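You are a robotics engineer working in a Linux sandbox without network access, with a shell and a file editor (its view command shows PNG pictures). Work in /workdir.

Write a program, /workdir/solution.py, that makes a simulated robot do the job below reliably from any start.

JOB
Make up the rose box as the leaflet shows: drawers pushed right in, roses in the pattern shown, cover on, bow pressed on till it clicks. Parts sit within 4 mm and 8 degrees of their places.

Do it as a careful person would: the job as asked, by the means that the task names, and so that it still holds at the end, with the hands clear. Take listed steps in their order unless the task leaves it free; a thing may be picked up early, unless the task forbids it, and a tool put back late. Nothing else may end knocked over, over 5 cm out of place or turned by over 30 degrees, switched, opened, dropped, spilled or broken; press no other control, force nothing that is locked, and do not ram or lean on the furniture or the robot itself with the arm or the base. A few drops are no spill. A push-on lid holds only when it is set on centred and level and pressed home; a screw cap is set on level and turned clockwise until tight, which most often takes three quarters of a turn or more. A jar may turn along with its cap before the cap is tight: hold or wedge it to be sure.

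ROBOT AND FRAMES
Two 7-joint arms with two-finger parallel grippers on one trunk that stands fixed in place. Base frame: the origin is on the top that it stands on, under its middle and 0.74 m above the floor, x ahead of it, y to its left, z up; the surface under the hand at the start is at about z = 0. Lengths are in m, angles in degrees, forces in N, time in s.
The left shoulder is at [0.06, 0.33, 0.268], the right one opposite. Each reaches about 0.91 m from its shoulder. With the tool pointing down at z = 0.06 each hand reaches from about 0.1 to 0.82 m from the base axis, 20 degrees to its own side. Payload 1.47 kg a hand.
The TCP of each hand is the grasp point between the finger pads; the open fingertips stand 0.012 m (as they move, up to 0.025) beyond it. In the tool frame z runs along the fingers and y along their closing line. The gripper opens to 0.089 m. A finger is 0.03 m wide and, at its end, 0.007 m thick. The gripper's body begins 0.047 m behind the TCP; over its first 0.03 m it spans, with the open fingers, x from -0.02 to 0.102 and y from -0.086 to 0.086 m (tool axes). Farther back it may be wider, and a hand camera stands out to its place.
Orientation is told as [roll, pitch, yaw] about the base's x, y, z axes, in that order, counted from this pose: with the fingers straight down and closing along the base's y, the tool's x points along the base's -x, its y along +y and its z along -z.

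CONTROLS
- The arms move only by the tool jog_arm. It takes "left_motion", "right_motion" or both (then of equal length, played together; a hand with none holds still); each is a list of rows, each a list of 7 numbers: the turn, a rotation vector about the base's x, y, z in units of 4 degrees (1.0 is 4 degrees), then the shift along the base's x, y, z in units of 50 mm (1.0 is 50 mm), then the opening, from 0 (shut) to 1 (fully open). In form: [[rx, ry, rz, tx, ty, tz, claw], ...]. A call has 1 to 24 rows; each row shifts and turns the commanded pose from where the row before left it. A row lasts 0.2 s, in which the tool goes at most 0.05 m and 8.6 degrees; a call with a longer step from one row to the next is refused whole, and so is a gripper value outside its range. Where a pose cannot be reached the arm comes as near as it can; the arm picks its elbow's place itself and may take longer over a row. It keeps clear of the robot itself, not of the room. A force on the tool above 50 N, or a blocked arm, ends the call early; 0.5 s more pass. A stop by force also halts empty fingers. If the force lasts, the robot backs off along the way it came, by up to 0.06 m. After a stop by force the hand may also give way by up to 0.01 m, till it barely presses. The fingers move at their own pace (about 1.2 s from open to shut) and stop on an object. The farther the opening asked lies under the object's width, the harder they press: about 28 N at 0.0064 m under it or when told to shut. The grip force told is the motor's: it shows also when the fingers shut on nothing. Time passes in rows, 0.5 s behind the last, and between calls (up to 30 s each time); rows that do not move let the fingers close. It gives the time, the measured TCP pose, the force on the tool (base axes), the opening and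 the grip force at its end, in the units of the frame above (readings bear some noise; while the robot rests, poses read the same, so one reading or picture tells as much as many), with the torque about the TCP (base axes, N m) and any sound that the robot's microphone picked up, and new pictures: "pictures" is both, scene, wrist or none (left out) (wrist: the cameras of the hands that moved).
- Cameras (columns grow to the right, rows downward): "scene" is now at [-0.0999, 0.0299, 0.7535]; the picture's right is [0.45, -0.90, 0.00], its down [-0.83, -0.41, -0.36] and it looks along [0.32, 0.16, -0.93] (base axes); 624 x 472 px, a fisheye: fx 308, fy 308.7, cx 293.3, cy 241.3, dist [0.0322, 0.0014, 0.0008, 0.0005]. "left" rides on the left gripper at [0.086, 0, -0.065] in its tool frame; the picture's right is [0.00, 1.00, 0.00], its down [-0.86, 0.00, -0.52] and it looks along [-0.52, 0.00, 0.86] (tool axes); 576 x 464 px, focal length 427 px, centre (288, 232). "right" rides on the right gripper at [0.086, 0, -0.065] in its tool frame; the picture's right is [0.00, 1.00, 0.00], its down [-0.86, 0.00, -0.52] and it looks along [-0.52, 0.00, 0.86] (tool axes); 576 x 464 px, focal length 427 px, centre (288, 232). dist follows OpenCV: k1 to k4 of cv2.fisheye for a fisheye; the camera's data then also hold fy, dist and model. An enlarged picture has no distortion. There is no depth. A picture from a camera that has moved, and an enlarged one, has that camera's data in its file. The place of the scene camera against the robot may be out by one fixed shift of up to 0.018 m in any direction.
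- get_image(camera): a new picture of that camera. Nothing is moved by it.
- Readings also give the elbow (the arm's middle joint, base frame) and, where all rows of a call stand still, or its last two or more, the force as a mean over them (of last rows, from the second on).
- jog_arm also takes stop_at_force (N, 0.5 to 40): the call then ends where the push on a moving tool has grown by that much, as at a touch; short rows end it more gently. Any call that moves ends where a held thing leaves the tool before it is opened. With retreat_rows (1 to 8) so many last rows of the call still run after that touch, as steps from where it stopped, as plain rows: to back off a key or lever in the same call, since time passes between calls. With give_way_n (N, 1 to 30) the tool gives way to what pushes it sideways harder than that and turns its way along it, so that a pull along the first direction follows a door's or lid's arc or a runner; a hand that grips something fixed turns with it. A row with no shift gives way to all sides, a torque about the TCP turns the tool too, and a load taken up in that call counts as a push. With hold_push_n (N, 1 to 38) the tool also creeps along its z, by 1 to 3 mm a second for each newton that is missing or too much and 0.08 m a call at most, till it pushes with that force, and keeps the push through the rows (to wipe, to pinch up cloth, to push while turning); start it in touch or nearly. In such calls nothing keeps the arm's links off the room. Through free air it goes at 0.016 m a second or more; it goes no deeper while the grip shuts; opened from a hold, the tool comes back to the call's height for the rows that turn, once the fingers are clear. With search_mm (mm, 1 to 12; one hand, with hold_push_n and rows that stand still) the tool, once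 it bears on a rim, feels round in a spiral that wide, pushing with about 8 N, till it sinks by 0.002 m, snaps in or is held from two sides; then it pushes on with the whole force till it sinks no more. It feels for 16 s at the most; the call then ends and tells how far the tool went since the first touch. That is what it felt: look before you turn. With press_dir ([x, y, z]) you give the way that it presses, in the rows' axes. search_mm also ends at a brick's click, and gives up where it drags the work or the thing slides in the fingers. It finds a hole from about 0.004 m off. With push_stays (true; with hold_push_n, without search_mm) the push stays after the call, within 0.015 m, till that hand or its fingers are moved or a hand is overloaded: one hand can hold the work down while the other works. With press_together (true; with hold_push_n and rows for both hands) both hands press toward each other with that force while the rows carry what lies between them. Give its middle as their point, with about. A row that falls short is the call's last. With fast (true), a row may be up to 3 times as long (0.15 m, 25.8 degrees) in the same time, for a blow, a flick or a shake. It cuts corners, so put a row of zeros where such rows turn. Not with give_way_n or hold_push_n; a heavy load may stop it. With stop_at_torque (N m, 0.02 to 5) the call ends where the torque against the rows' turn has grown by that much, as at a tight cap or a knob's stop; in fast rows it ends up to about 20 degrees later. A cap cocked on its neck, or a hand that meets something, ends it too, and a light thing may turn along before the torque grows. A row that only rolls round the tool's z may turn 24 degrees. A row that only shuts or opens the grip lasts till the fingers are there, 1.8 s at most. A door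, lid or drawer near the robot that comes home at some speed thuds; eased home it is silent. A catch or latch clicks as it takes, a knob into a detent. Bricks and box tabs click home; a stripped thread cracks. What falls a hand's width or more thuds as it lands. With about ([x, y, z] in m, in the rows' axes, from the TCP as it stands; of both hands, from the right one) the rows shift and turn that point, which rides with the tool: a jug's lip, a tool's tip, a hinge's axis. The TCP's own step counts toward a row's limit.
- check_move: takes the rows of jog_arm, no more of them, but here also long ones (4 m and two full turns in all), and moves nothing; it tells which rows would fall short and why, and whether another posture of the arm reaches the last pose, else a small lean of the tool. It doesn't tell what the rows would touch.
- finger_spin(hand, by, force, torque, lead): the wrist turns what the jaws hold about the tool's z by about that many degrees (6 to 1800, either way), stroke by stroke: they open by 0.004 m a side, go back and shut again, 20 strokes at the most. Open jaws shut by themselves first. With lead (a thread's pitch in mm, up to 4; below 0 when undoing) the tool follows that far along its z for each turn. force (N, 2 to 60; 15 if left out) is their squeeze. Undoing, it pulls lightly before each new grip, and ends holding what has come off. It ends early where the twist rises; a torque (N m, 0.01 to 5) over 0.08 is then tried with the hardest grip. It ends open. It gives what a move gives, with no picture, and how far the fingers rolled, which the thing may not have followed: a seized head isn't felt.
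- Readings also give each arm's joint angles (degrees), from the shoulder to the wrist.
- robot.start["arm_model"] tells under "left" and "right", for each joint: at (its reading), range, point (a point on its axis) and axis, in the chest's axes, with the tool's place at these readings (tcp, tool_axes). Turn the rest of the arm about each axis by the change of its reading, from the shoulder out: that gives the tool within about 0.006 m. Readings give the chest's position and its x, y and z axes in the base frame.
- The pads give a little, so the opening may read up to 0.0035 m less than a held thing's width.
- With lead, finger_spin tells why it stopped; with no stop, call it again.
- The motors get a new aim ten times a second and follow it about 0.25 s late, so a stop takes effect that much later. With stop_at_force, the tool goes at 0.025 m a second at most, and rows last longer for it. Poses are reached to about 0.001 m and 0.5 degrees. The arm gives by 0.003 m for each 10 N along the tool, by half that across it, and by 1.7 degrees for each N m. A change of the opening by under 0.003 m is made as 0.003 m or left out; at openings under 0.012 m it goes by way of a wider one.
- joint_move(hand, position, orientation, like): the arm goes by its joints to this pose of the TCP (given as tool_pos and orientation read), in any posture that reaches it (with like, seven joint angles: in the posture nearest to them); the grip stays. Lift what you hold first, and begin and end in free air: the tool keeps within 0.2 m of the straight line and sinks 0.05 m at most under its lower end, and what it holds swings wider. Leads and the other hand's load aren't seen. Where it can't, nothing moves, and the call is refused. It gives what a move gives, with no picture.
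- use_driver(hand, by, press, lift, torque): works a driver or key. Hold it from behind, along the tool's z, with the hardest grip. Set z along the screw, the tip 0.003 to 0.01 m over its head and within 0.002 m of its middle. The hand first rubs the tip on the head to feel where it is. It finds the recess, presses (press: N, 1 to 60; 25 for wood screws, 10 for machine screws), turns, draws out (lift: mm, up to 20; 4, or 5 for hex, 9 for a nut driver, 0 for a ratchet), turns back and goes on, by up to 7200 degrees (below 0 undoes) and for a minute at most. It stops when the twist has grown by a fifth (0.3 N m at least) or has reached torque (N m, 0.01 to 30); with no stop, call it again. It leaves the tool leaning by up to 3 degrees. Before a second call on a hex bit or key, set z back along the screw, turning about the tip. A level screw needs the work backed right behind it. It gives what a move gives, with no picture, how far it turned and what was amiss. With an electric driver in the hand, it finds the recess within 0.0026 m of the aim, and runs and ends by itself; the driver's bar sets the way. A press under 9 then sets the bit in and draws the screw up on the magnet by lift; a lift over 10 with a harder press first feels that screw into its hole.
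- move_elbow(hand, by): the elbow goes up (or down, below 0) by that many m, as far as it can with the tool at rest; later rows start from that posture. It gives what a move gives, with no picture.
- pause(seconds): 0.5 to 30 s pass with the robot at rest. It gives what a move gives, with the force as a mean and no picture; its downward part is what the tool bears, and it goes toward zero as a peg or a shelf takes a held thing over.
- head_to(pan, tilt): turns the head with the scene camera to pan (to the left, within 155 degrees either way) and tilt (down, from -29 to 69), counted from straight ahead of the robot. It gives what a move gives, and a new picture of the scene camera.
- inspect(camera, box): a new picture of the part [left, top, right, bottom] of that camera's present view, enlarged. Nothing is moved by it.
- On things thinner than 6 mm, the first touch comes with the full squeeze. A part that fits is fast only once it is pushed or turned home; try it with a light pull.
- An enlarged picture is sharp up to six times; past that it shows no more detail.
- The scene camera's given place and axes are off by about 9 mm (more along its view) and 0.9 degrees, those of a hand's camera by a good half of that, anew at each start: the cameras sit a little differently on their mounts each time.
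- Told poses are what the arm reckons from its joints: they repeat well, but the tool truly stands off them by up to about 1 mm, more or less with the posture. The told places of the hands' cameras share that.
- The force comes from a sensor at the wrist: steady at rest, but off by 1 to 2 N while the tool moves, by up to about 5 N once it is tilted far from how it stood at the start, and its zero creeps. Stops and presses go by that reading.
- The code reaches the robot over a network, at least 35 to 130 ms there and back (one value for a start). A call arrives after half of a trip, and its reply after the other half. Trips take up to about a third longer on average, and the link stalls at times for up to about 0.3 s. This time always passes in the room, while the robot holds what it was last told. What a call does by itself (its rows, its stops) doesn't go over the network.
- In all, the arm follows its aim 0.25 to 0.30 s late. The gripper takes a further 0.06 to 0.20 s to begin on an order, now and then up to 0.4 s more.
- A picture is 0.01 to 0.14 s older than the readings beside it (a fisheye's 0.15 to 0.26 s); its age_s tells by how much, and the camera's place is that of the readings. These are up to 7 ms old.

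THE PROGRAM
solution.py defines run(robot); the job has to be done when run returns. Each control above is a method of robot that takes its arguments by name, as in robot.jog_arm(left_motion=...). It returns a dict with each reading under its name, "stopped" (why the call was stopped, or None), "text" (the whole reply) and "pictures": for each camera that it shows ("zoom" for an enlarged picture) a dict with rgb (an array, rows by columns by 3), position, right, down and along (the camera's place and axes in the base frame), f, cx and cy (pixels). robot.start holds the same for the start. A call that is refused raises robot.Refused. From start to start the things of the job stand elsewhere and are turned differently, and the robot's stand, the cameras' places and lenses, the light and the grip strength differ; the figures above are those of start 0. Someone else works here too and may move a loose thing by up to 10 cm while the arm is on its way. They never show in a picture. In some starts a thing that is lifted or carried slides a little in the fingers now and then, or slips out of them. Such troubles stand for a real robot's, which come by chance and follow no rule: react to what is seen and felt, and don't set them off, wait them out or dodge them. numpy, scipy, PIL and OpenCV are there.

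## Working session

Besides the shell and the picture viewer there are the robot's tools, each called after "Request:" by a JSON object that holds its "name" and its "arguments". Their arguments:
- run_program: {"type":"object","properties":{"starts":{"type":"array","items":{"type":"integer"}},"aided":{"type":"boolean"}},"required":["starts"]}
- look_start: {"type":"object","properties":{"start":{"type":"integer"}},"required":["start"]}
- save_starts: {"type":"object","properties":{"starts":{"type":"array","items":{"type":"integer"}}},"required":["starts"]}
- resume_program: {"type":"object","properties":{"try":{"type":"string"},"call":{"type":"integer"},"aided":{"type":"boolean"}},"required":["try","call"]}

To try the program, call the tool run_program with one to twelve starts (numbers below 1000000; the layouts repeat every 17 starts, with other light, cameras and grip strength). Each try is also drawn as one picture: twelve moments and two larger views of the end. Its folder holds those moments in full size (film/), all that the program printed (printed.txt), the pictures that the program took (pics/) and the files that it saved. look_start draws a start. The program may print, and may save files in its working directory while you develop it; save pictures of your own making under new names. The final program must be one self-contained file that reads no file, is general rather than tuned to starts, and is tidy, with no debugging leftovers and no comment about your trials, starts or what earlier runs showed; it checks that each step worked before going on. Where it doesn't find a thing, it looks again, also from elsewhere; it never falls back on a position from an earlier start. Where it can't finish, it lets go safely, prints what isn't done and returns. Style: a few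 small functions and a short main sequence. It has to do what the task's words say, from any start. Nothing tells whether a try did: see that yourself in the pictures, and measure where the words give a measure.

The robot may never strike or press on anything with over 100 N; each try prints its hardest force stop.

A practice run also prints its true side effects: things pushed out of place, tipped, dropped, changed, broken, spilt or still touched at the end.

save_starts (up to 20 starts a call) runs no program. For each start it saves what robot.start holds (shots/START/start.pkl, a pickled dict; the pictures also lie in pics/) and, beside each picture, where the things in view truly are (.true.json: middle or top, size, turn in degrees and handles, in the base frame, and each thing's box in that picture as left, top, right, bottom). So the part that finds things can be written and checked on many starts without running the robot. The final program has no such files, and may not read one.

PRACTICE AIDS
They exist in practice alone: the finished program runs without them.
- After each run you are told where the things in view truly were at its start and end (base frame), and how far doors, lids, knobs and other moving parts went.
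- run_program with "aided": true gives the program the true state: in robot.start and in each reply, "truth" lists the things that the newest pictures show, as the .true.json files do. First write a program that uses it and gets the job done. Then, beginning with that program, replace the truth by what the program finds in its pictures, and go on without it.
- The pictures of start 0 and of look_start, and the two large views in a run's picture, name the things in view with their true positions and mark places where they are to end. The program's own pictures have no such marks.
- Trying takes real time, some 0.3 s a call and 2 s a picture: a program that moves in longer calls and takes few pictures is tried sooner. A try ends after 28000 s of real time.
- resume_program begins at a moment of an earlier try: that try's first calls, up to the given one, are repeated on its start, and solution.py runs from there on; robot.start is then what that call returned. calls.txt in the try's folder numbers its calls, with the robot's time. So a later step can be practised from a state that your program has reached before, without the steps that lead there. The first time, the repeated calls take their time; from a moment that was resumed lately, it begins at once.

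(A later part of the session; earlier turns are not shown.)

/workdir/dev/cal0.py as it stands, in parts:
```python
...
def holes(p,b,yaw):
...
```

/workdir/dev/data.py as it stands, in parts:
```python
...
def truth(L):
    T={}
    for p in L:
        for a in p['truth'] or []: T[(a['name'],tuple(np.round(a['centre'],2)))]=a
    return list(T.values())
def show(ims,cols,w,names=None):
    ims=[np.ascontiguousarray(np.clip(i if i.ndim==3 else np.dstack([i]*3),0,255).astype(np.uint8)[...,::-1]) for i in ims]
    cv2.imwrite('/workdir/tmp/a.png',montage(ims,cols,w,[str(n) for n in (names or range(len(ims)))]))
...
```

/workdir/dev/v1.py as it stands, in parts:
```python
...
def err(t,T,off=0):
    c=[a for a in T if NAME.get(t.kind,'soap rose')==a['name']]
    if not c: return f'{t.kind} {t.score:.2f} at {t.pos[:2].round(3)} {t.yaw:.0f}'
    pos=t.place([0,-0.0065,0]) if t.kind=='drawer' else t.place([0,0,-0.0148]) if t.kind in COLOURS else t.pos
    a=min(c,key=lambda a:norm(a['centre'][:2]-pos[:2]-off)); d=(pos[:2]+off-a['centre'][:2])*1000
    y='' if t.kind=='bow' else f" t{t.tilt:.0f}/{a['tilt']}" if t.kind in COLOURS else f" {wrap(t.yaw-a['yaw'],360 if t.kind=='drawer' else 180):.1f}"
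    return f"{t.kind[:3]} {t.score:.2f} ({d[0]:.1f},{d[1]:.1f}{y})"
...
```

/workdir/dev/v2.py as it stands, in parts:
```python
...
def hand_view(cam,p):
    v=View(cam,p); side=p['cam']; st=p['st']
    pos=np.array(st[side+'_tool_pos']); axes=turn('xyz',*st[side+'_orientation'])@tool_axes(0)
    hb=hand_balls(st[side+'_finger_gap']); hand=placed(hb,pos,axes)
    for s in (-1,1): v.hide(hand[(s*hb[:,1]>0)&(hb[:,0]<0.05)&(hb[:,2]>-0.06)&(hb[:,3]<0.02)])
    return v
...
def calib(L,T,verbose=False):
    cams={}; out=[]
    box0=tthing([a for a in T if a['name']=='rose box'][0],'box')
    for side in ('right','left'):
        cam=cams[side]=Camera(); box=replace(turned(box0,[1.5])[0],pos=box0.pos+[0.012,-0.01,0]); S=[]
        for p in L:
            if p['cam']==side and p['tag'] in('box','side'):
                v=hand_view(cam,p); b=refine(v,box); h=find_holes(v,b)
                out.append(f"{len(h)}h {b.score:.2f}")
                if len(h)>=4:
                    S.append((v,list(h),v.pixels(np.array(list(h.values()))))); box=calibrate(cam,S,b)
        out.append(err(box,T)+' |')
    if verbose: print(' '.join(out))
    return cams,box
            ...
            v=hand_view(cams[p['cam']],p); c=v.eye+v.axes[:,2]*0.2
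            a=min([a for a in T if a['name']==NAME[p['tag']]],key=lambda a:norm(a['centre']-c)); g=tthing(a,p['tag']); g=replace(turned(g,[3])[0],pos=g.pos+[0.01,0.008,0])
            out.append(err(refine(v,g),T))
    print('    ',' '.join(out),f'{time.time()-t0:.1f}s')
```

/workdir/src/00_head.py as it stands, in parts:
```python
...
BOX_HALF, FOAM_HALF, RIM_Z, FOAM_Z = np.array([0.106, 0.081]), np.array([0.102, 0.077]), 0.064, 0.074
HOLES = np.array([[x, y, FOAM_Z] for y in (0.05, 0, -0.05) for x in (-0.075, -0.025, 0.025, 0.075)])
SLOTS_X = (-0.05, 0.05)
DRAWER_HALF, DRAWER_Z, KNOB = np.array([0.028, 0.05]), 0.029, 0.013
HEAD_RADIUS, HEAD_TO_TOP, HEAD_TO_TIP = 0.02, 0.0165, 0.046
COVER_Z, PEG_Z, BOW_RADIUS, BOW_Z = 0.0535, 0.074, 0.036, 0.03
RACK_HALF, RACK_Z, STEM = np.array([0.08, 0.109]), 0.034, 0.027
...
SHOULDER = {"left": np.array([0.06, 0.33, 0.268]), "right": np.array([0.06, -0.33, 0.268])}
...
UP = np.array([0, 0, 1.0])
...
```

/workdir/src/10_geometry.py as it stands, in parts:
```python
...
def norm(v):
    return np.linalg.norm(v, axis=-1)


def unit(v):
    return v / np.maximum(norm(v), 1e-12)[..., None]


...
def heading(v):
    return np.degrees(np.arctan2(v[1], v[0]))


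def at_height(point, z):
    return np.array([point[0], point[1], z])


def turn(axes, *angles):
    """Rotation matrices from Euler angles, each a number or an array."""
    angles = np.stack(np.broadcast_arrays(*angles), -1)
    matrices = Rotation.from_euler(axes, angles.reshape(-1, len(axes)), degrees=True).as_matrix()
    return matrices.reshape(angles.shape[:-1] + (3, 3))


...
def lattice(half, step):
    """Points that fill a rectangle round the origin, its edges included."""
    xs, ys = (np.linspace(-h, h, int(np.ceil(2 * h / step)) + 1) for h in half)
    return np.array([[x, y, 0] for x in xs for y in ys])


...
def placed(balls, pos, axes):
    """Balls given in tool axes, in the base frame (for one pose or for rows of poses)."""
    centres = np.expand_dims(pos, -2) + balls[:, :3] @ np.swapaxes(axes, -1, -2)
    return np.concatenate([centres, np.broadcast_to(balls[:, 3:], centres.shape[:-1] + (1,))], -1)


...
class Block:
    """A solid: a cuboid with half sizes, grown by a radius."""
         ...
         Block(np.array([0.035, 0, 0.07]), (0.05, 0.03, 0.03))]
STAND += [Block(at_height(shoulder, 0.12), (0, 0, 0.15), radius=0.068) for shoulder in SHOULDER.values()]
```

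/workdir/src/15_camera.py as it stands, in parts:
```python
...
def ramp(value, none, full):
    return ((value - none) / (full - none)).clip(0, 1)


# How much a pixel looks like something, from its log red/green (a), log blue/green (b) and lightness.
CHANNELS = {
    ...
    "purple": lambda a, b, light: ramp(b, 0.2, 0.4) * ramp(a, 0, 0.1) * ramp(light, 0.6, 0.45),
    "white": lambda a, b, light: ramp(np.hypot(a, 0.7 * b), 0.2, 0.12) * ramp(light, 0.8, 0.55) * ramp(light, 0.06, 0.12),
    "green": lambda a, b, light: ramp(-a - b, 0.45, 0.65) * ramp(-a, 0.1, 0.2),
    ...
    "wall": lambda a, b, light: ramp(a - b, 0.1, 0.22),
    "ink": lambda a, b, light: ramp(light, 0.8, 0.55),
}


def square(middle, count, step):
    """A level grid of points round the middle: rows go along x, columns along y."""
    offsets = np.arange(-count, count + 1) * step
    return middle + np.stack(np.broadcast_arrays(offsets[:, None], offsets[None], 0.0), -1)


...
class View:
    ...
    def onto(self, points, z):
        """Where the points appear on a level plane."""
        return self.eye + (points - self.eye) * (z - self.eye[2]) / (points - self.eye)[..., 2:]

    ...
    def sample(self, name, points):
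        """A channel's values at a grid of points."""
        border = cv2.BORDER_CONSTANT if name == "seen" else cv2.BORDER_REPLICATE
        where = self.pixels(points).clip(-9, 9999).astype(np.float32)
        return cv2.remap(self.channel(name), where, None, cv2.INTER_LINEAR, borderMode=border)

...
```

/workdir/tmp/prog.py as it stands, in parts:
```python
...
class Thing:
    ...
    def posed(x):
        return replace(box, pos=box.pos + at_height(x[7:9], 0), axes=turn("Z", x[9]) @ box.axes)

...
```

View /workdir/tmp/a.png

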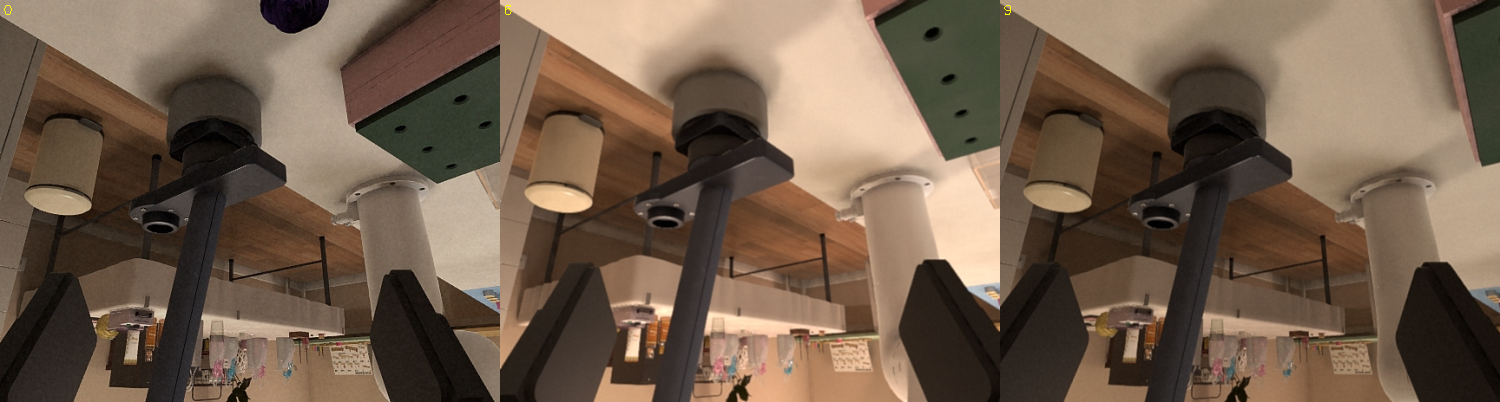

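```bash
cd /workdir && python3 - <<'EOF'
p='src/10_geometry.py'; s=open(p).read()
s=s.replace('''STAND += [Block(at_height(shoulder, 0.12), (0, 0, 0.15), radius=0.068) for shoulder in SHOULDER.values()]''',
'''STAND += [Block(at_height(shoulder, z), (0, 0, z), radius=radius)
          for shoulder in SHOULDER.values() for z, radius in ((0, 0.068), (0.13, 0.056))]''')
open(p,'w').write(s)
EOF
cat > src/16_things.py <<'EOF'


# ---------------------------------------------------------------- things

def disc(x, y, *rings):
    """Points on level circles, each given as (radius, z)."""
    circle = turn("Z", np.arange(0, 360, 15))[:, :, 0]
    return np.concatenate([radius * circle + [x, y, z] for radius, z in rings])


def slab(x, y, half, *heights):
    return np.array([[x + sx * half[0], y + sy * half[1], z] for sx in (-1, 1) for sy in (-1, 1) for z in heights])


def rose_shape(colour):
    return [("green", disc(0, 0, (0.002, -HEAD_TO_TIP), (0.0033, -0.044), (0.0033, -0.019))),
            ("green", disc(0, 0, (0.005, -0.02), (0.012, -0.016), (0.017, -0.009))),
            (colour, disc(0, 0, (0.0165, -0.009), (0.0198, 0), (0.0195, 0.008), (0.012, HEAD_TO_TOP)))]


COLOURS = ("red", "white", "purple")
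SHEET = turn("Y", 30.5) @ np.array([[0, 0, 1], [0, 1, 0], [1, 0, 0]])  # from (up the leaflet, to its left, 0)

# What each kind looks like: convex parts in its own axes, each with the channel that shows it.
SHAPES = {
    "box": [("foam", slab(0, 0, FOAM_HALF, RIM_Z, FOAM_Z))],
    "drawer": [("pink", disc(0, -0.0222, (0.018, 0.025))), ("lilac", disc(0, 0.0222, (0.018, 0.025)))],
    "cover": [("copper", slab(s * 0.1033, 0, (0.0016, 0.08), COVER_Z)) for s in (-1, 1)]
             + [("copper", slab(0, s * 0.0783, (0.105, 0.0016), COVER_Z)) for s in (-1, 1)],
    "peg": [("peg", disc(0, 0, (0.0062, PEG_Z - 0.003), (0.0062, PEG_Z - 0.001)))],
    "bow": [("yellow", disc(0, 0, (BOW_RADIUS, 0.001), (BOW_RADIUS - 0.002, 0.01)))],
    "rack": [("brown", slab(0, 0, RACK_HALF, 0, RACK_Z))],
    "leaflet": [("ink", part @ SHEET.T) for part in (
        slab(0.0425, -0.101, (0.0315, 0.041), 0), disc(0.048, 0.098, (0.036, 0)), disc(0.126, 0.147, (0.03, 0)),
        disc(0.125, 0.048, (0.028, 0)), slab(0.116, -0.052, (0.026, 0.049), 0))],
    **{colour: rose_shape(colour) for colour in COLOURS},
}

# What room each kind takes: blocks in its own axes, each as (middle, half sizes, radius).
BODIES = {
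    "box": [((0, 0, 0), (*BOX_HALF, FOAM_Z), 0)],
    "drawer": [((0, 0, 0), (*DRAWER_HALF, DRAWER_Z), 0), ((0, -0.056, 0.015), (0, 0, 0), 0.007)],
    "cover": [((0, 0, 0), (*BOX_HALF, COVER_Z), 0), ((0, 0, 0.06), (0, 0, 0.007), 0.007)],
    "bow": [((0, 0, 0), (0.022, 0.022, 0), 0.013), ((0, 0, 0), (0, 0, 0.018), 0.012)],
    "rack": [((0, 0, 0), (*RACK_HALF, RACK_Z), 0)],
    **dict.fromkeys(COLOURS, [((0, 0, 0), (0, 0, 0), HEAD_RADIUS), ((0, 0, -0.03), (0, 0, 0.012), 0.0035)]),
}


@dataclass(eq=False)
class Thing:
    """Something on the table. Its place is the middle of its foot, or of its head for a rose."""
    kind: str
    pos: np.ndarray
    axes: np.ndarray = field(default_factory=lambda: np.eye(3))
    score: float = 0.0
    roses: dict = field(default_factory=dict)  # of the box: the colour in each filled hole

    yaw = property(lambda self: heading(self.axes[:, 0]))
    tilt = property(lambda self: np.degrees(np.arccos(self.axes[2, 2].clip(-1, 1))))
    is_rose = property(lambda self: self.kind in COLOURS)

    def place(self, points):
        return self.pos + np.asarray(points) @ self.axes.T

    def local(self, points):
        return (points - self.pos) @ self.axes

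    def turned(self, angle):
        return replace(self, axes=turn("Z", angle) @ self.axes)

    def moved(self, shift):
        return replace(self, pos=self.pos + shift)

    def seat(self, hole, colour):
        """A rose as it stands in one of the box's holes."""
        return Thing(colour, self.place(HOLES[hole] + (HEAD_TO_TIP - STEM) * UP), self.axes)

    def parts(self):
        heads = [(None, self.seat(*rose).parts()[-1][1]) for rose in self.roses.items()]
        return [(channel, self.place(points)) for channel, points in SHAPES[self.kind]] + heads

    def solids(self):
        if self.kind == "leaflet":
            return [Block(self.place(SHEET @ [0.148, 0, 0]), (0.15, 0.207, 0.002), self.axes @ SHEET)]
        heads = [self.seat(*rose).solids()[0] for rose in self.roses.items()]
        return [Block(self.place(middle), half, self.axes, radius) for middle, half, radius in BODIES[self.kind]] + heads

    def balls(self):
        """The thing itself as balls, kept off the level it stands on."""
        if self.is_rose:
            return placed(np.array([[0, 0, 0, HEAD_RADIUS - 0.003], [0, 0, -0.035, 0.003]]), self.pos, self.axes)
        (_, half, radius), *others = BODIES[self.kind]
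        plan = lattice(np.add(half[:2], radius) - 0.008, 0.025)
        levels = [np.c_[plan + z * UP, np.full(len(plan), 0.008)] for z in np.arange(0.016, max(half[2], 0.02), 0.027)]
        return placed(np.vstack(levels + [[*middle, radius] for middle, _, radius in others if middle[2]]),
                      self.pos, self.axes)


# ---------------------------------------------------------------- finding things in pictures

def edges(image):
    """Positive just inside the bright parts of an image, negative just outside."""
    return -cv2.Laplacian(cv2.GaussianBlur(image, (0, 0), 1.5), cv2.CV_32F)


def draw(view, thing, z, count, step):
    """How a thing would look on a level grid round it, for each of its channels."""
    images = {channel: np.zeros((2 * (2 * count + 1),) * 2, np.uint8) for channel, _ in SHAPES[thing.kind]}
    toward = view.eye - thing.pos
    for channel, points in sorted(thing.parts(), key=lambda part: (part[0] is None, part[1].mean(0) @ toward)):
        cells = 2 * ((view.onto(points, z) - thing.pos)[:, 1::-1] / step + count) + 0.5
        hull = cv2.convexHull(np.round(16 * cells).astype(np.int32))
        for name, image in images.items():
            cv2.fillConvexPoly(image, hull, 255 * (name == channel), cv2.LINE_8, 4)
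    return {name: cv2.resize(image / np.float32(255), None, fx=0.5, fy=0.5, interpolation=cv2.INTER_AREA)
            for name, image in images.items()}


def search(views, guesses, reach, step, count=1):
    """Slides the guesses for a thing over the views by up to reach, and gives the best matches.

    The guesses share their x and y. A match scores 1 if all its outline is there.
    """
    first = guesses[0]
    points = np.concatenate([points for guess in guesses for _, points in guess.parts()])
    z, span = points[:, 2].mean(), int(reach / step) + 1
    size = int(max(abs(view.onto(points, z) - first.pos)[:, :2].max() for view in views) / step) + 6
    grid = square(at_height(first.pos, z), span + size, step)
    seen = [cv2.erode(view.sample("seen", grid), np.ones((5, 5))) for view in views]
    maps = [{name: edges(view.sample(name, grid)) * mask for name, _ in SHAPES[first.kind]}
            for view, mask in zip(views, seen)]
    scores, weights = np.zeros((len(guesses), 2 * span + 1, 2 * span + 1), np.float32), np.zeros(len(guesses))
    for (i, guess), (view, shown) in product(enumerate(guesses), zip(views, maps)):
        for name, image in draw(view, guess, z, size, step).items():
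            scores[i] += cv2.matchTemplate(shown[name], image, cv2.TM_CCORR)
            weights[i] += (edges(image) * image).sum()
    shifts = square(np.zeros(3), span, step)
    scores /= np.sqrt(weights * weights.mean())[:, None, None].astype(np.float32)
    best, matches = scores.max(0), []
    for _ in range(count):
        row, column = np.array(np.unravel_index(best[1:-1, 1:-1].argmax(), (2 * span - 1,) * 2)) + 1
        i = scores[:, row, column].argmax()
        between = [np.clip((high - low) / max(2 * (2 * middle - low - high), 1e-6), -0.5, 0.5) for low, middle, high in
                   (scores[i, row - 1:row + 2, column], scores[i, row, column - 1:column + 2])]
        matches.append(replace(guesses[i].moved(shifts[row, column] + step * np.r_[between, 0]),
                               score=float(scores[i, row, column] * np.sqrt(weights.mean() / weights[i]))))
        best[norm(shifts - shifts[row, column]) < 0.03] = -1
    return matches


def find(view, thing, reach, yaws, count=1):
    """The best matches for a thing, at any of the yaws and anywhere within reach."""
    return search([view], [thing.turned(yaw) for yaw in yaws], reach, 0.003, count)


def refine(views, thing, reach=0.025):
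    """A thing's place and yaw, from a guess that is within a few degrees."""
    spread = np.arange(-6, 7) * {"bow": 0, "peg": 0, "drawer": 3}.get(thing.kind, 1)
    rough = search(views, [thing.turned(angle) for angle in np.unique(spread)], reach, 0.002)[0]
    fine = search(views, [rough.turned(angle) for angle in np.unique(spread / 5)], 0.004, 0.0008)[0]
    return replace(fine, score=rough.score)


def rose_poses(colour, place, floor, step=20):
    """A rose that stands at a place, with its stem in the floor if that is raised, and tipped ones."""
    tipped = [(tilt, way) for tilt in (80, 135) for way in range(0, 360, step)] + [(180, 0)]
    return [Thing(colour, at_height(place, max(floor - STEM, 0) + HEAD_TO_TIP))] + [
        Thing(colour, at_height(place, floor + 0.019), turn("ZY", way, tilt)) for tilt, way in tipped]


def refine_rose(views, rose, floor, reach=0.025):
    """A rose's colour, place and tilt, from a guess at its place."""
    rose = search(views, rose_poses(rose.kind, rose.pos, floor), reach, 0.002)[0]
    shares = {colour: np.mean([view.sample(colour, square(rose.pos, 4, 0.004)) for view in views])
              for colour in ("red", "purple")}
    colour = max(shares, key=shares.get) if max(shares.values()) > 0.15 else "white"
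    rough = search(views, rose_poses(colour, rose.pos, floor), 0.012, 0.002)[0]
    nods = [0] if rough.tilt < 1 else np.arange(-2, 3) * (12 if rough.tilt > 100 else 0)
    turns = [0] if rough.tilt < 1 else np.arange(-3, 4) * (4 if rough.tilt < 170 else 26)
    guesses = [replace(rough, axes=turn("Z", angle) @ rough.axes @ turn("Y", nod))
               for angle, nod in product(turns, np.unique(nods))]
    return replace(search(views, guesses, 0.005, 0.0013)[0], score=rough.score)


def find_holes(view, box):
    """The holes of the foam that show empty, as {number: place}."""
    found = {}
    for number, hole in enumerate(box.place(HOLES)):
        grid = square(hole - 0.0015 * UP, 44, 0.0005)
        light = view.sample("light", grid)
        foam = view.sample("foam", grid) * view.sample("seen", grid) > 0.5
        if foam.mean() < 0.25 or number in box.roses:
            continue
        labels, count = ndimage.label(light < 0.55 * np.median(light[foam]))
        for blob in (labels == label for label in range(1, count + 1)):
            if not 130 < blob.sum() < 480:
                continue
            middle = grid[blob].mean(0)
            away = norm(grid - middle)
            ring = (away > 0.0065) & (away < 0.008)
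            if norm(middle - hole) < 0.014 and away[blob].max() < 0.0068 and foam[ring].mean() > 0.7:
                found[number] = middle
    return found


def fit_to_holes(box, holes):
    """The box moved onto its holes as found; they set its yaw too where they lie far enough apart."""
    model, found = box.place(HOLES[list(holes)]), np.array(list(holes.values()))
    a, b = (points[:, 0] - points[:, 0].mean() + 1j * (points[:, 1] - points[:, 1].mean()) for points in (model, found))
    box = box.turned(np.angle((b * a.conj()).sum(), deg=True) if abs(a).max() > 0.04 else 0)
    return box.moved(at_height((found - box.place(HOLES[list(holes)])).mean(0), 0))


def calibrate(camera, sightings, box):
    """Sets the camera's mount so that its sightings (view, hole numbers, pixels) agree; gives the box."""
    def errors(x):
        camera.mount, posed = x[:7], box.moved(at_height(x[7:9], 0)).turned(x[9])
        misses = [(view.pixels(posed.place(HOLES[numbers] - 0.0015 * UP)) - pixels).ravel()
                  for view, numbers, pixels in sightings]
        return np.concatenate(misses + [0.4 * x[:7] / np.repeat([0.01, 0.005, 0.006], [3, 3, 1])])

    x = optimize.least_squares(errors, np.r_[camera.mount, 0, 0, 0], loss="soft_l1",
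                               x_scale=np.repeat([0.01, 0.005, 1], [3, 6, 1])).x
    camera.mount = x[:7]
    return box.moved(at_height(x[7:9], 0)).turned(x[9])


def slot_evidence(view, box):
    """Above 0 if the box's front shows dark slots, below 0 if it shows a plain wall, else 0."""
    def light(x, half):
        patch = box.place([[[x + u, -BOX_HALF[1], z] for u in np.linspace(-half, half, 9)] for z in (0.026, 0.03, 0.033)])
        return np.median(view.sample("light", patch)) if view.sample("seen", patch).mean() > 0.7 else np.nan

    if unit(view.eye - box.place([0, -BOX_HALF[1], 0.03])) @ -box.axes[:, 1] < 0.24:
        return 0.0
    return float(np.nan_to_num(0.82 - np.mean([light(x, 0.022) for x in SLOTS_X]) / light(0, 0.014)).clip(-0.3, 0.3))


def find_stem_tip(view, rose):
    """The end of a held rose's stem, taken to lie a stem's length from the head; None if it doesn't show."""
    ahead = rose.place([0, 0, -0.034])
    ray = unit(ahead - view.eye)
    along = unit(np.cross(np.cross(ray, -rose.axes[:, 2]), ray))
    cells = square(np.zeros(3), 70, 0.0004)
    grid = ahead + cells[..., :1] * along + cells[..., 1:2] * np.cross(ray, along)
    green = cv2.morphologyEx(np.uint8(view.sample("green", grid) > 0.4), cv2.MORPH_OPEN, np.ones((4, 4)))
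    labels, count = ndimage.label(green)
    sizes = np.bincount(labels[:, 45:96].ravel(), minlength=count + 1)[1:]
    if not count or sizes.max() < 60:
        return None
    stem = grid[labels == sizes.argmax() + 1]
    lengths = stem @ along
    ray = unit(stem[lengths > lengths.max() - 0.003].mean(0) - view.eye)
    near = (rose.pos - view.eye) @ ray
    square_miss = norm(rose.pos - view.eye) ** 2 - near ** 2
    return view.eye + ray * (near + np.sqrt(max((HEAD_TO_TIP - 0.001) ** 2 - square_miss, 0)))
EOF
cat > dev/v7.py <<'EOF'
import sys,time; sys.path.insert(0,'/workdir/dev')
from v2 import *
def floor_of(a): return 0.034 if a['foot_top_z'][0]>0.004 and a['tilt']<10 else 0
for s in sorted(RUNS):
    L=log(s); T=truth(L); cams,box=calib(L,T); out=[]; t0=time.time(); R=[a for a in T if a['name']=='soap rose']
    prev=None
    for p in L:
        if p['tag'] in('rose','tipped'):
            v=hand_view(cams[p['cam']],p); c=v.eye+v.axes[:,2]*0.195; a=min(R,key=lambda a:norm(a['centre']-c)); g=np.array(a['centre'])+[0.008,-0.008,0.01]
            best=max((refine_rose([v],Thing(k,g),floor_of(a)) for k in COLOURS),key=lambda r:r.score)
            out.append(err(best,T))
            if prev and prev[0] is a:
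                out.append('<'+err(refine_rose([v,prev[1]],Thing(best.kind,g),floor_of(a)),T)+'>')
            prev=(a,v)
    print(s,' '.join(out),f'{time.time()-t0:.1f}s')
EOF
sed -i 's/replace(turned(box0,\[1.5\])\[0\],pos=box0.pos+\[0.012,-0.01,0\])/box0.turned(1.5).moved([0.012,-0.01,0])/; s/refine(v,box)/refine([v],box)/; s/g=replace(turned(g,\[3\])\[0\],pos=g.pos+\[0.01,0.008,0\])/g=g.turned(3).moved([0.01,0.008,0])/; s/refine(v,g)/refine([v],g)/' dev/v2.py && python3 dev/v7.py
```

```text
0 whi 0.85 (-1.5,0.6 t0/0) pur 0.92 (-1.2,-0.0 t0/0) pur 0.95 (0.2,1.1 t0/0) red 0.94 (-1.4,2.0 t0/0) red 0.83 (0.7,2.2 t80/80) red 0.82 (-1.5,1.2 t80/80) <red 0.79 (-0.4,1.7 t80/80)> red 0.87 (-1.3,0.8 t0/0) 1.9s
1 whi 0.69 (1.2,-1.8 t0/0) pur 0.88 (1.1,-2.0 t0/0) pur 0.92 (0.8,0.7 t0/0) red 0.89 (1.3,-0.5 t0/0) red 0.85 (-1.0,-0.2 t0/0) whi 0.58 (-0.4,-0.8 t0/0) 1.6s
4 red 0.96 (-0.2,0.1 t0/0) pur 0.97 (0.1,0.3 t0/0) red 0.91 (0.1,0.4 t0/0) red 0.91 (-0.2,-0.7 t0/0) red 0.90 (-0.2,-0.5 t0/0) 1.3s
5 whi 0.84 (-0.6,1.9 t0/0) red 0.97 (-0.2,1.0 t0/0) red 0.94 (-0.5,1.8 t0/0) red 0.95 (0.0,1.5 t0/0) red 0.92 (-0.5,0.4 t0/0) pur 0.88 (-0.1,0.7 t0/0) 1.6s
6 whi 0.78 (-1.5,0.9 t0/0) whi 0.89 (-0.7,1.3 t0/0) red 0.71 (-2.2,0.4 t159/160) red 0.70 (-2.3,2.1 t147/160) <red 0.66 (-2.1,1.1 t159/160)> red 0.92 (-1.5,0.1 t0/0) red 0.68 (-1.6,1.5 t80/80) red 0.67 (-1.2,0.7 t80/80) <red 0.67 (-1.5,1.3 t80/80)> red 0.89 (0.1,0.0 t0/0) 2.6s
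7 red 0.92 (0.4,0.3 t0/0) pur 0.90 (-0.2,0.4 t0/0) red 0.90 (0.3,0.6 t0/0) red 0.90 (-0.2,0.1 t0/0) whi 0.63 (0.5,0.2 t0/0) pur 0.79 (-0.1,0.7 t0/0) 1.6s
8 whi 0.64 (-0.7,0.3 t0/0) whi 0.43 (-1.1,-0.4 t0/0) red 0.88 (-0.3,-0.4 t0/0) pur 0.76 (-0.1,-0.5 t80/80) pur 0.79 (-0.3,-0.8 t80/80) <pur 0.77 (-0.2,-0.6 t80/80)> red 0.91 (-0.2,0.7 t0/0) red 0.91 (-1.1,0.3 t0/0) pur 0.85 (0.6,-0.3 t0/0) 2.4s
9 pur 0.91 (0.8,-0.6 t0/0) pur 0.95 (0.1,1.4 t0/0) red 0.93 (0.4,0.2 t0/0) whi 0.66 (-0.9,-3.2 t147/180) whi 0.57 (-2.7,-1.3 t135/180) <whi 0.59 (-1.6,-1.8 t135/180)> red 0.91 (0.6,-0.4 t0/0) red 0.87 (0.3,-0.1 t0/0) red 0.89 (-0.5,0.7 t0/0) 2.4s
10 whi 0.71 (0.7,-1.1 t0/0) red 0.94 (-0.0,-0.6 t0/0) red 0.87 (0.5,-1.2 t0/0) red 0.86 (-0.3,-0.7 t0/0) red 0.82 (-0.2,0.8 t80/80) red 0.81 (-0.1,0.0 t80/80) <red 0.82 (-0.2,0.4 t80/80)> pur 0.92 (0.4,-0.8 t0/0) 2.0s
12 red 0.95 (-0.4,-0.9 t0/0) whi 0.87 (-0.2,-0.3 t0/0) pur 0.97 (-0.6,-0.5 t0/0) red 0.89 (0.3,-0.6 t0/0) whi 0.28 (1.1,0.9 t0/0) pur 0.86 (-0.6,-1.2 t0/0) 1.6s
13 red 0.97 (-0.5,-0.6 t0/0) pur 0.90 (-1.0,-0.7 t0/0) red 0.90 (-0.6,-0.5 t0/0) red 0.87 (-1.2,-0.6 t0/0) red 0.88 (-0.7,-0.1 t0/0) pur 0.86 (0.1,0.7 t0/0) 1.6s
15 whi 0.79 (-0.3,0.6 t0/0) pur 0.97 (-0.2,0.7 t0/0) red 0.92 (-0.5,0.1 t0/0) red 0.91 (-0.7,0.3 t0/0) red 0.87 (0.1,-1.2 t0/0) pur 0.87 (-0.4,-1.4 t0/0) 1.6s
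16 whi 0.88 (0.9,-0.7 t0/0) whi 0.80 (1.4,-0.0 t0/0) red 0.86 (0.9,-0.4 t123/135) red 0.86 (1.8,0.5 t135/135) <red 0.86 (0.9,-0.3 t123/135)> red 0.89 (0.2,-0.3 t0/0) red 0.90 (1.1,0.5 t0/0) red 0.84 (0.5,-0.4 t0/0) pur 0.90 (1.0,0.6 t0/0) 2.5s
```

```bash
cd /workdir && cat > dev/t.py <<'EOF'
import sys,time; sys.path.insert(0,'/workdir/dev')
from v2 import *
ims=[]
for s,k,tag in ((12,4,'rose'),(8,1,'rose'),(1,5,'rose'),(7,4,'rose'),(9,0,'tipped')):
    L=log(s); T=truth(L); cams,box=calib(L,T)
    p=[p for p in L if p['tag']==tag][k]; v=hand_view(cams[p['cam']],p); c=np.s_[132:332,188:388]
    a,b,l=v.colour; g=np.log(l+0.04); tex=cv2.GaussianBlur(abs(g-cv2.GaussianBlur(g,(0,0),2.0)),(0,0),2)
    ims+=[p['rgb'][c],v.channel('white')[c]*255,np.hypot(a,0.7*b)[c]*800,l[c]*200,tex[c]*5000,v.channel('green')[c]*255]
show(ims,6,240)
EOF
python3 dev/t.py
```

```text
(no output)
```

View /workdir/tmp/a.png

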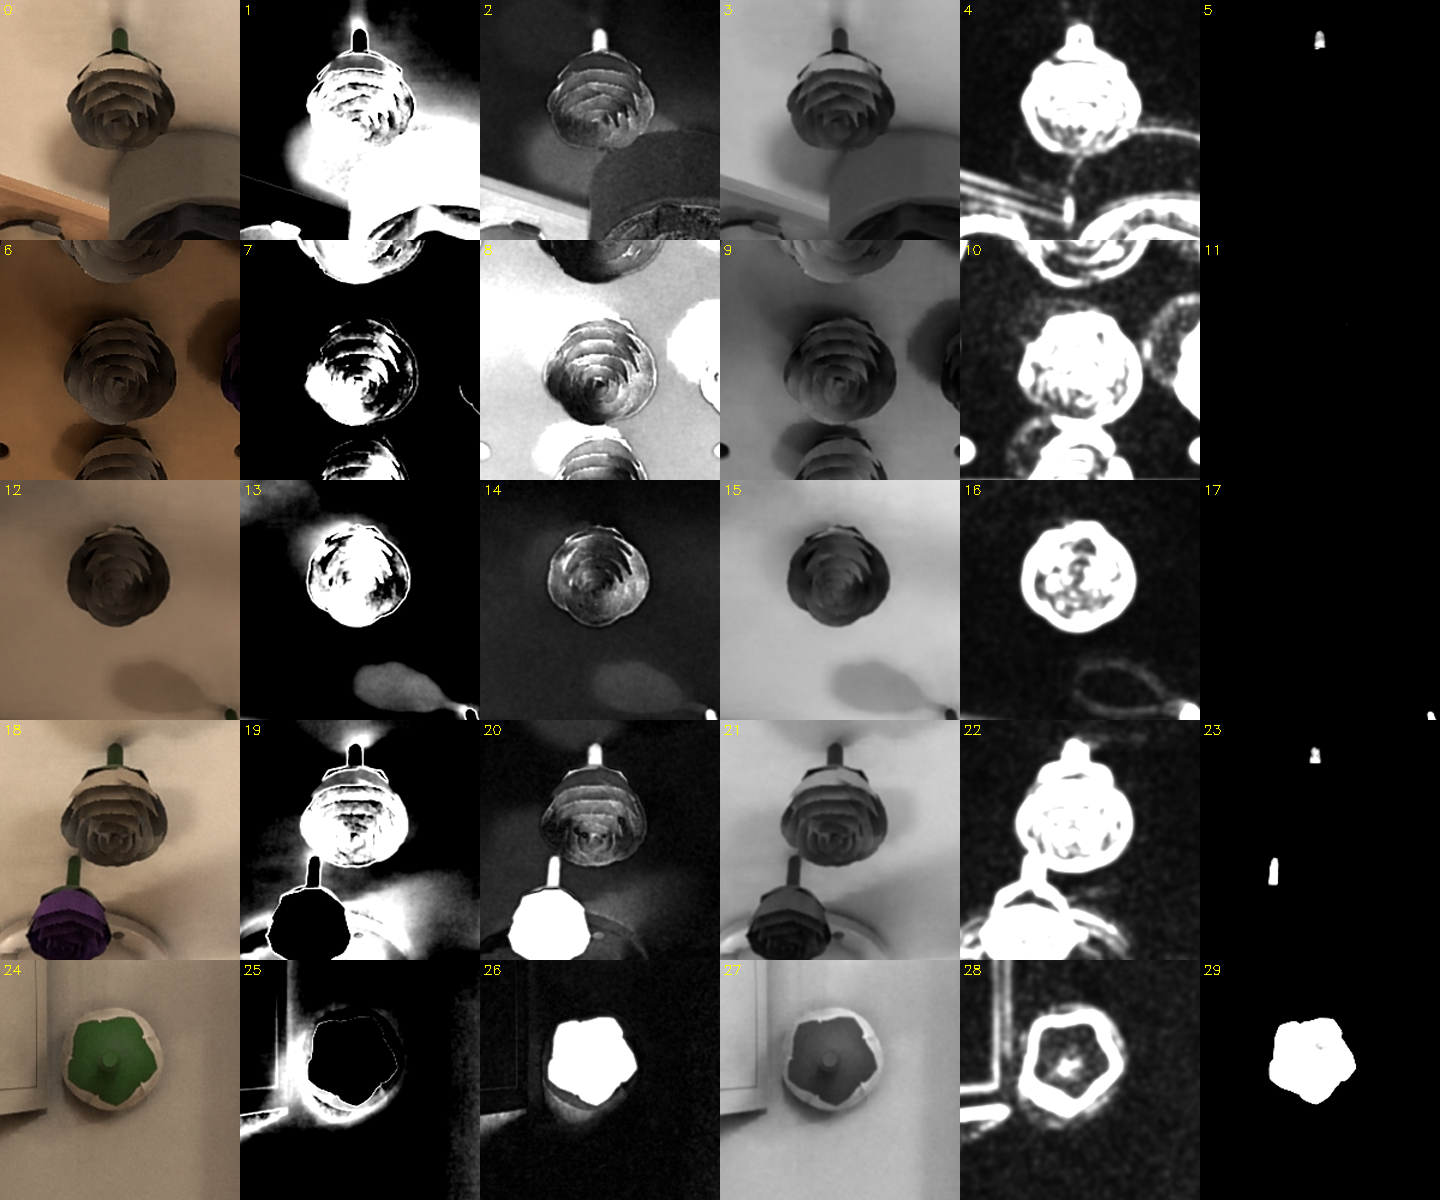

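```bash
cd /workdir && python3 - <<'EOF'
p='src/15_camera.py'; s=open(p).read()
s=s.replace('''# How much a pixel''','''def texture(light):
    """How much fine detail there is round each pixel."""
    level = np.log(light + 0.04)
    return cv2.GaussianBlur(abs(level - cv2.GaussianBlur(level, (0, 0), 2)), (0, 0), 1.5)


# How much a pixel''')
s=s.replace('''    "white": lambda a, b, light: ramp(np.hypot(a, 0.7 * b), 0.2, 0.12) * ramp(light, 0.8, 0.55) * ramp(light, 0.06, 0.12),''',
'''    "white": lambda a, b, light: (ramp(np.hypot(a, 0.7 * b), 0.26, 0.17) * ramp(light, 0.85, 0.6)
                                  * ramp(light, 0.05, 0.09) * ramp(texture(light), 0.008, 0.018)),''')
s=s.replace('''    "ink": lambda a, b, light: ramp(light, 0.8, 0.55),
''','''    "ink": lambda a, b, light: ramp(light, 0.8, 0.55),
    "detail": lambda a, b, light: ramp(texture(light), 0.02, 0.04),
''')
open(p,'w').write(s)
p='src/16_things.py'; s=open(p).read()
s=s.replace("(0.012, -0.016), (0.017, -0.009))),","(0.012, -0.016), (0.0152, -0.011))),")
s=s.replace("(colour, disc(0, 0, (0.0165, -0.009), (0.0198, 0)","(colour, disc(0, 0, (0.0155, -0.011), (0.0198, -0.001)")
open(p,'w').write(s)
EOF
python3 dev/v7.py | sed 's/ t0\/0//g' | tr -d '\n' | grep -oE '(<?whi [^)]*\)|<?(red|pur) [0-9.]+ \([^)]* t[^)]*\))' | tr '\n' ' '
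```

```text
whi 0.75 (-1.6,1.1) red 0.83 (0.4,1.1 t80/80) red 0.82 (-1.8,0.5 t80/80) <red 0.79 (-0.7,0.9 t80/80) whi 0.65 (1.6,-2.0) whi 0.76 (0.8,-0.5) whi 0.67 (-1.1,1.7) whi 0.76 (-0.2,1.9) whi 0.78 (-0.5,1.6) red 0.73 (-1.6,1.1 t156/160) red 0.61 (-1.6,0.2 t156/160) <red 0.69 (-1.6,0.7 t156/160) red 0.73 (-1.6,0.4 t80/80) red 0.70 (-1.3,0.0 t80/80) <red 0.68 (-1.4,0.3 t80/80) whi 0.69 (0.5,0.3) whi 0.71 (-1.4,-0.6) whi 0.60 (-2.2,-1.3) pur 0.77 (0.0,0.6 t80/80) pur 0.83 (-0.0,1.2 t80/80) <pur 0.80 (0.0,0.9 t80/80) whi 0.65 (0.2,-1.6 t156/180) whi 0.58 (-1.2,-3.2 t135/180) <whi 0.54 (-1.0,-2.2 t147/180) whi 0.74 (-0.4,-1.4) red 0.83 (0.1,-0.4 t80/80) red 0.85 (-0.0,-0.6 t80/80) <red 0.83 (0.0,-0.5 t80/80) whi 0.58 (-0.9,0.3) whi 0.55 (-6.0,-2.8) whi 0.77 (0.5,1.2) whi 0.85 (0.5,-1.2) whi 0.71 (1.8,0.3) red 0.88 (1.7,0.6 t135/135) red 0.85 (1.7,1.4 t135/135) <red 0.86 (1.5,1.1 t135/135) 
```

```bash
cd /workdir && python3 - <<'EOF'
p='src/15_camera.py'; s=open(p).read()
s=s.replace('''    return cv2.GaussianBlur(abs(level - cv2.GaussianBlur(level, (0, 0), 2)), (0, 0), 1.5)
''','''    detail = cv2.GaussianBlur(abs(level - cv2.GaussianBlur(level, (0, 0), 2)), (0, 0), 1.5)
    return cv2.erode(cv2.dilate(detail, np.ones((3, 3))), np.ones((9, 9)))
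''')
s=s.replace("ramp(texture(light), 0.008, 0.018)","ramp(texture(light), 0.006, 0.014)")
open(p,'w').write(s)
EOF
python3 dev/v7.py | sed 's/ t0\/0//g' | tr -d '\n' | grep -oE '(<?whi [^)]*\))' | tr '\n' ' '
```

```text
whi 0.75 (-1.6,1.0) whi 0.67 (1.4,-2.0) whi 0.80 (0.0,-0.6) whi 0.73 (0.7,1.3) whi 0.82 (-1.0,0.8) whi 0.81 (-0.9,1.2) whi 0.73 (0.5,0.1) whi 0.76 (-1.3,-0.5) whi 0.63 (-1.7,-1.2) whi 0.65 (0.0,-1.7 t156/180) whi 0.56 (-1.3,-3.4 t135/180) <whi 0.54 (0.1,-2.2 t159/180) whi 0.84 (1.2,-1.4) whi 0.59 (-0.3,0.3) whi 0.69 (-0.3,-0.9) whi 0.83 (-0.1,0.8) whi 0.89 (0.7,-0.9) whi 0.72 (1.8,0.1) 
```

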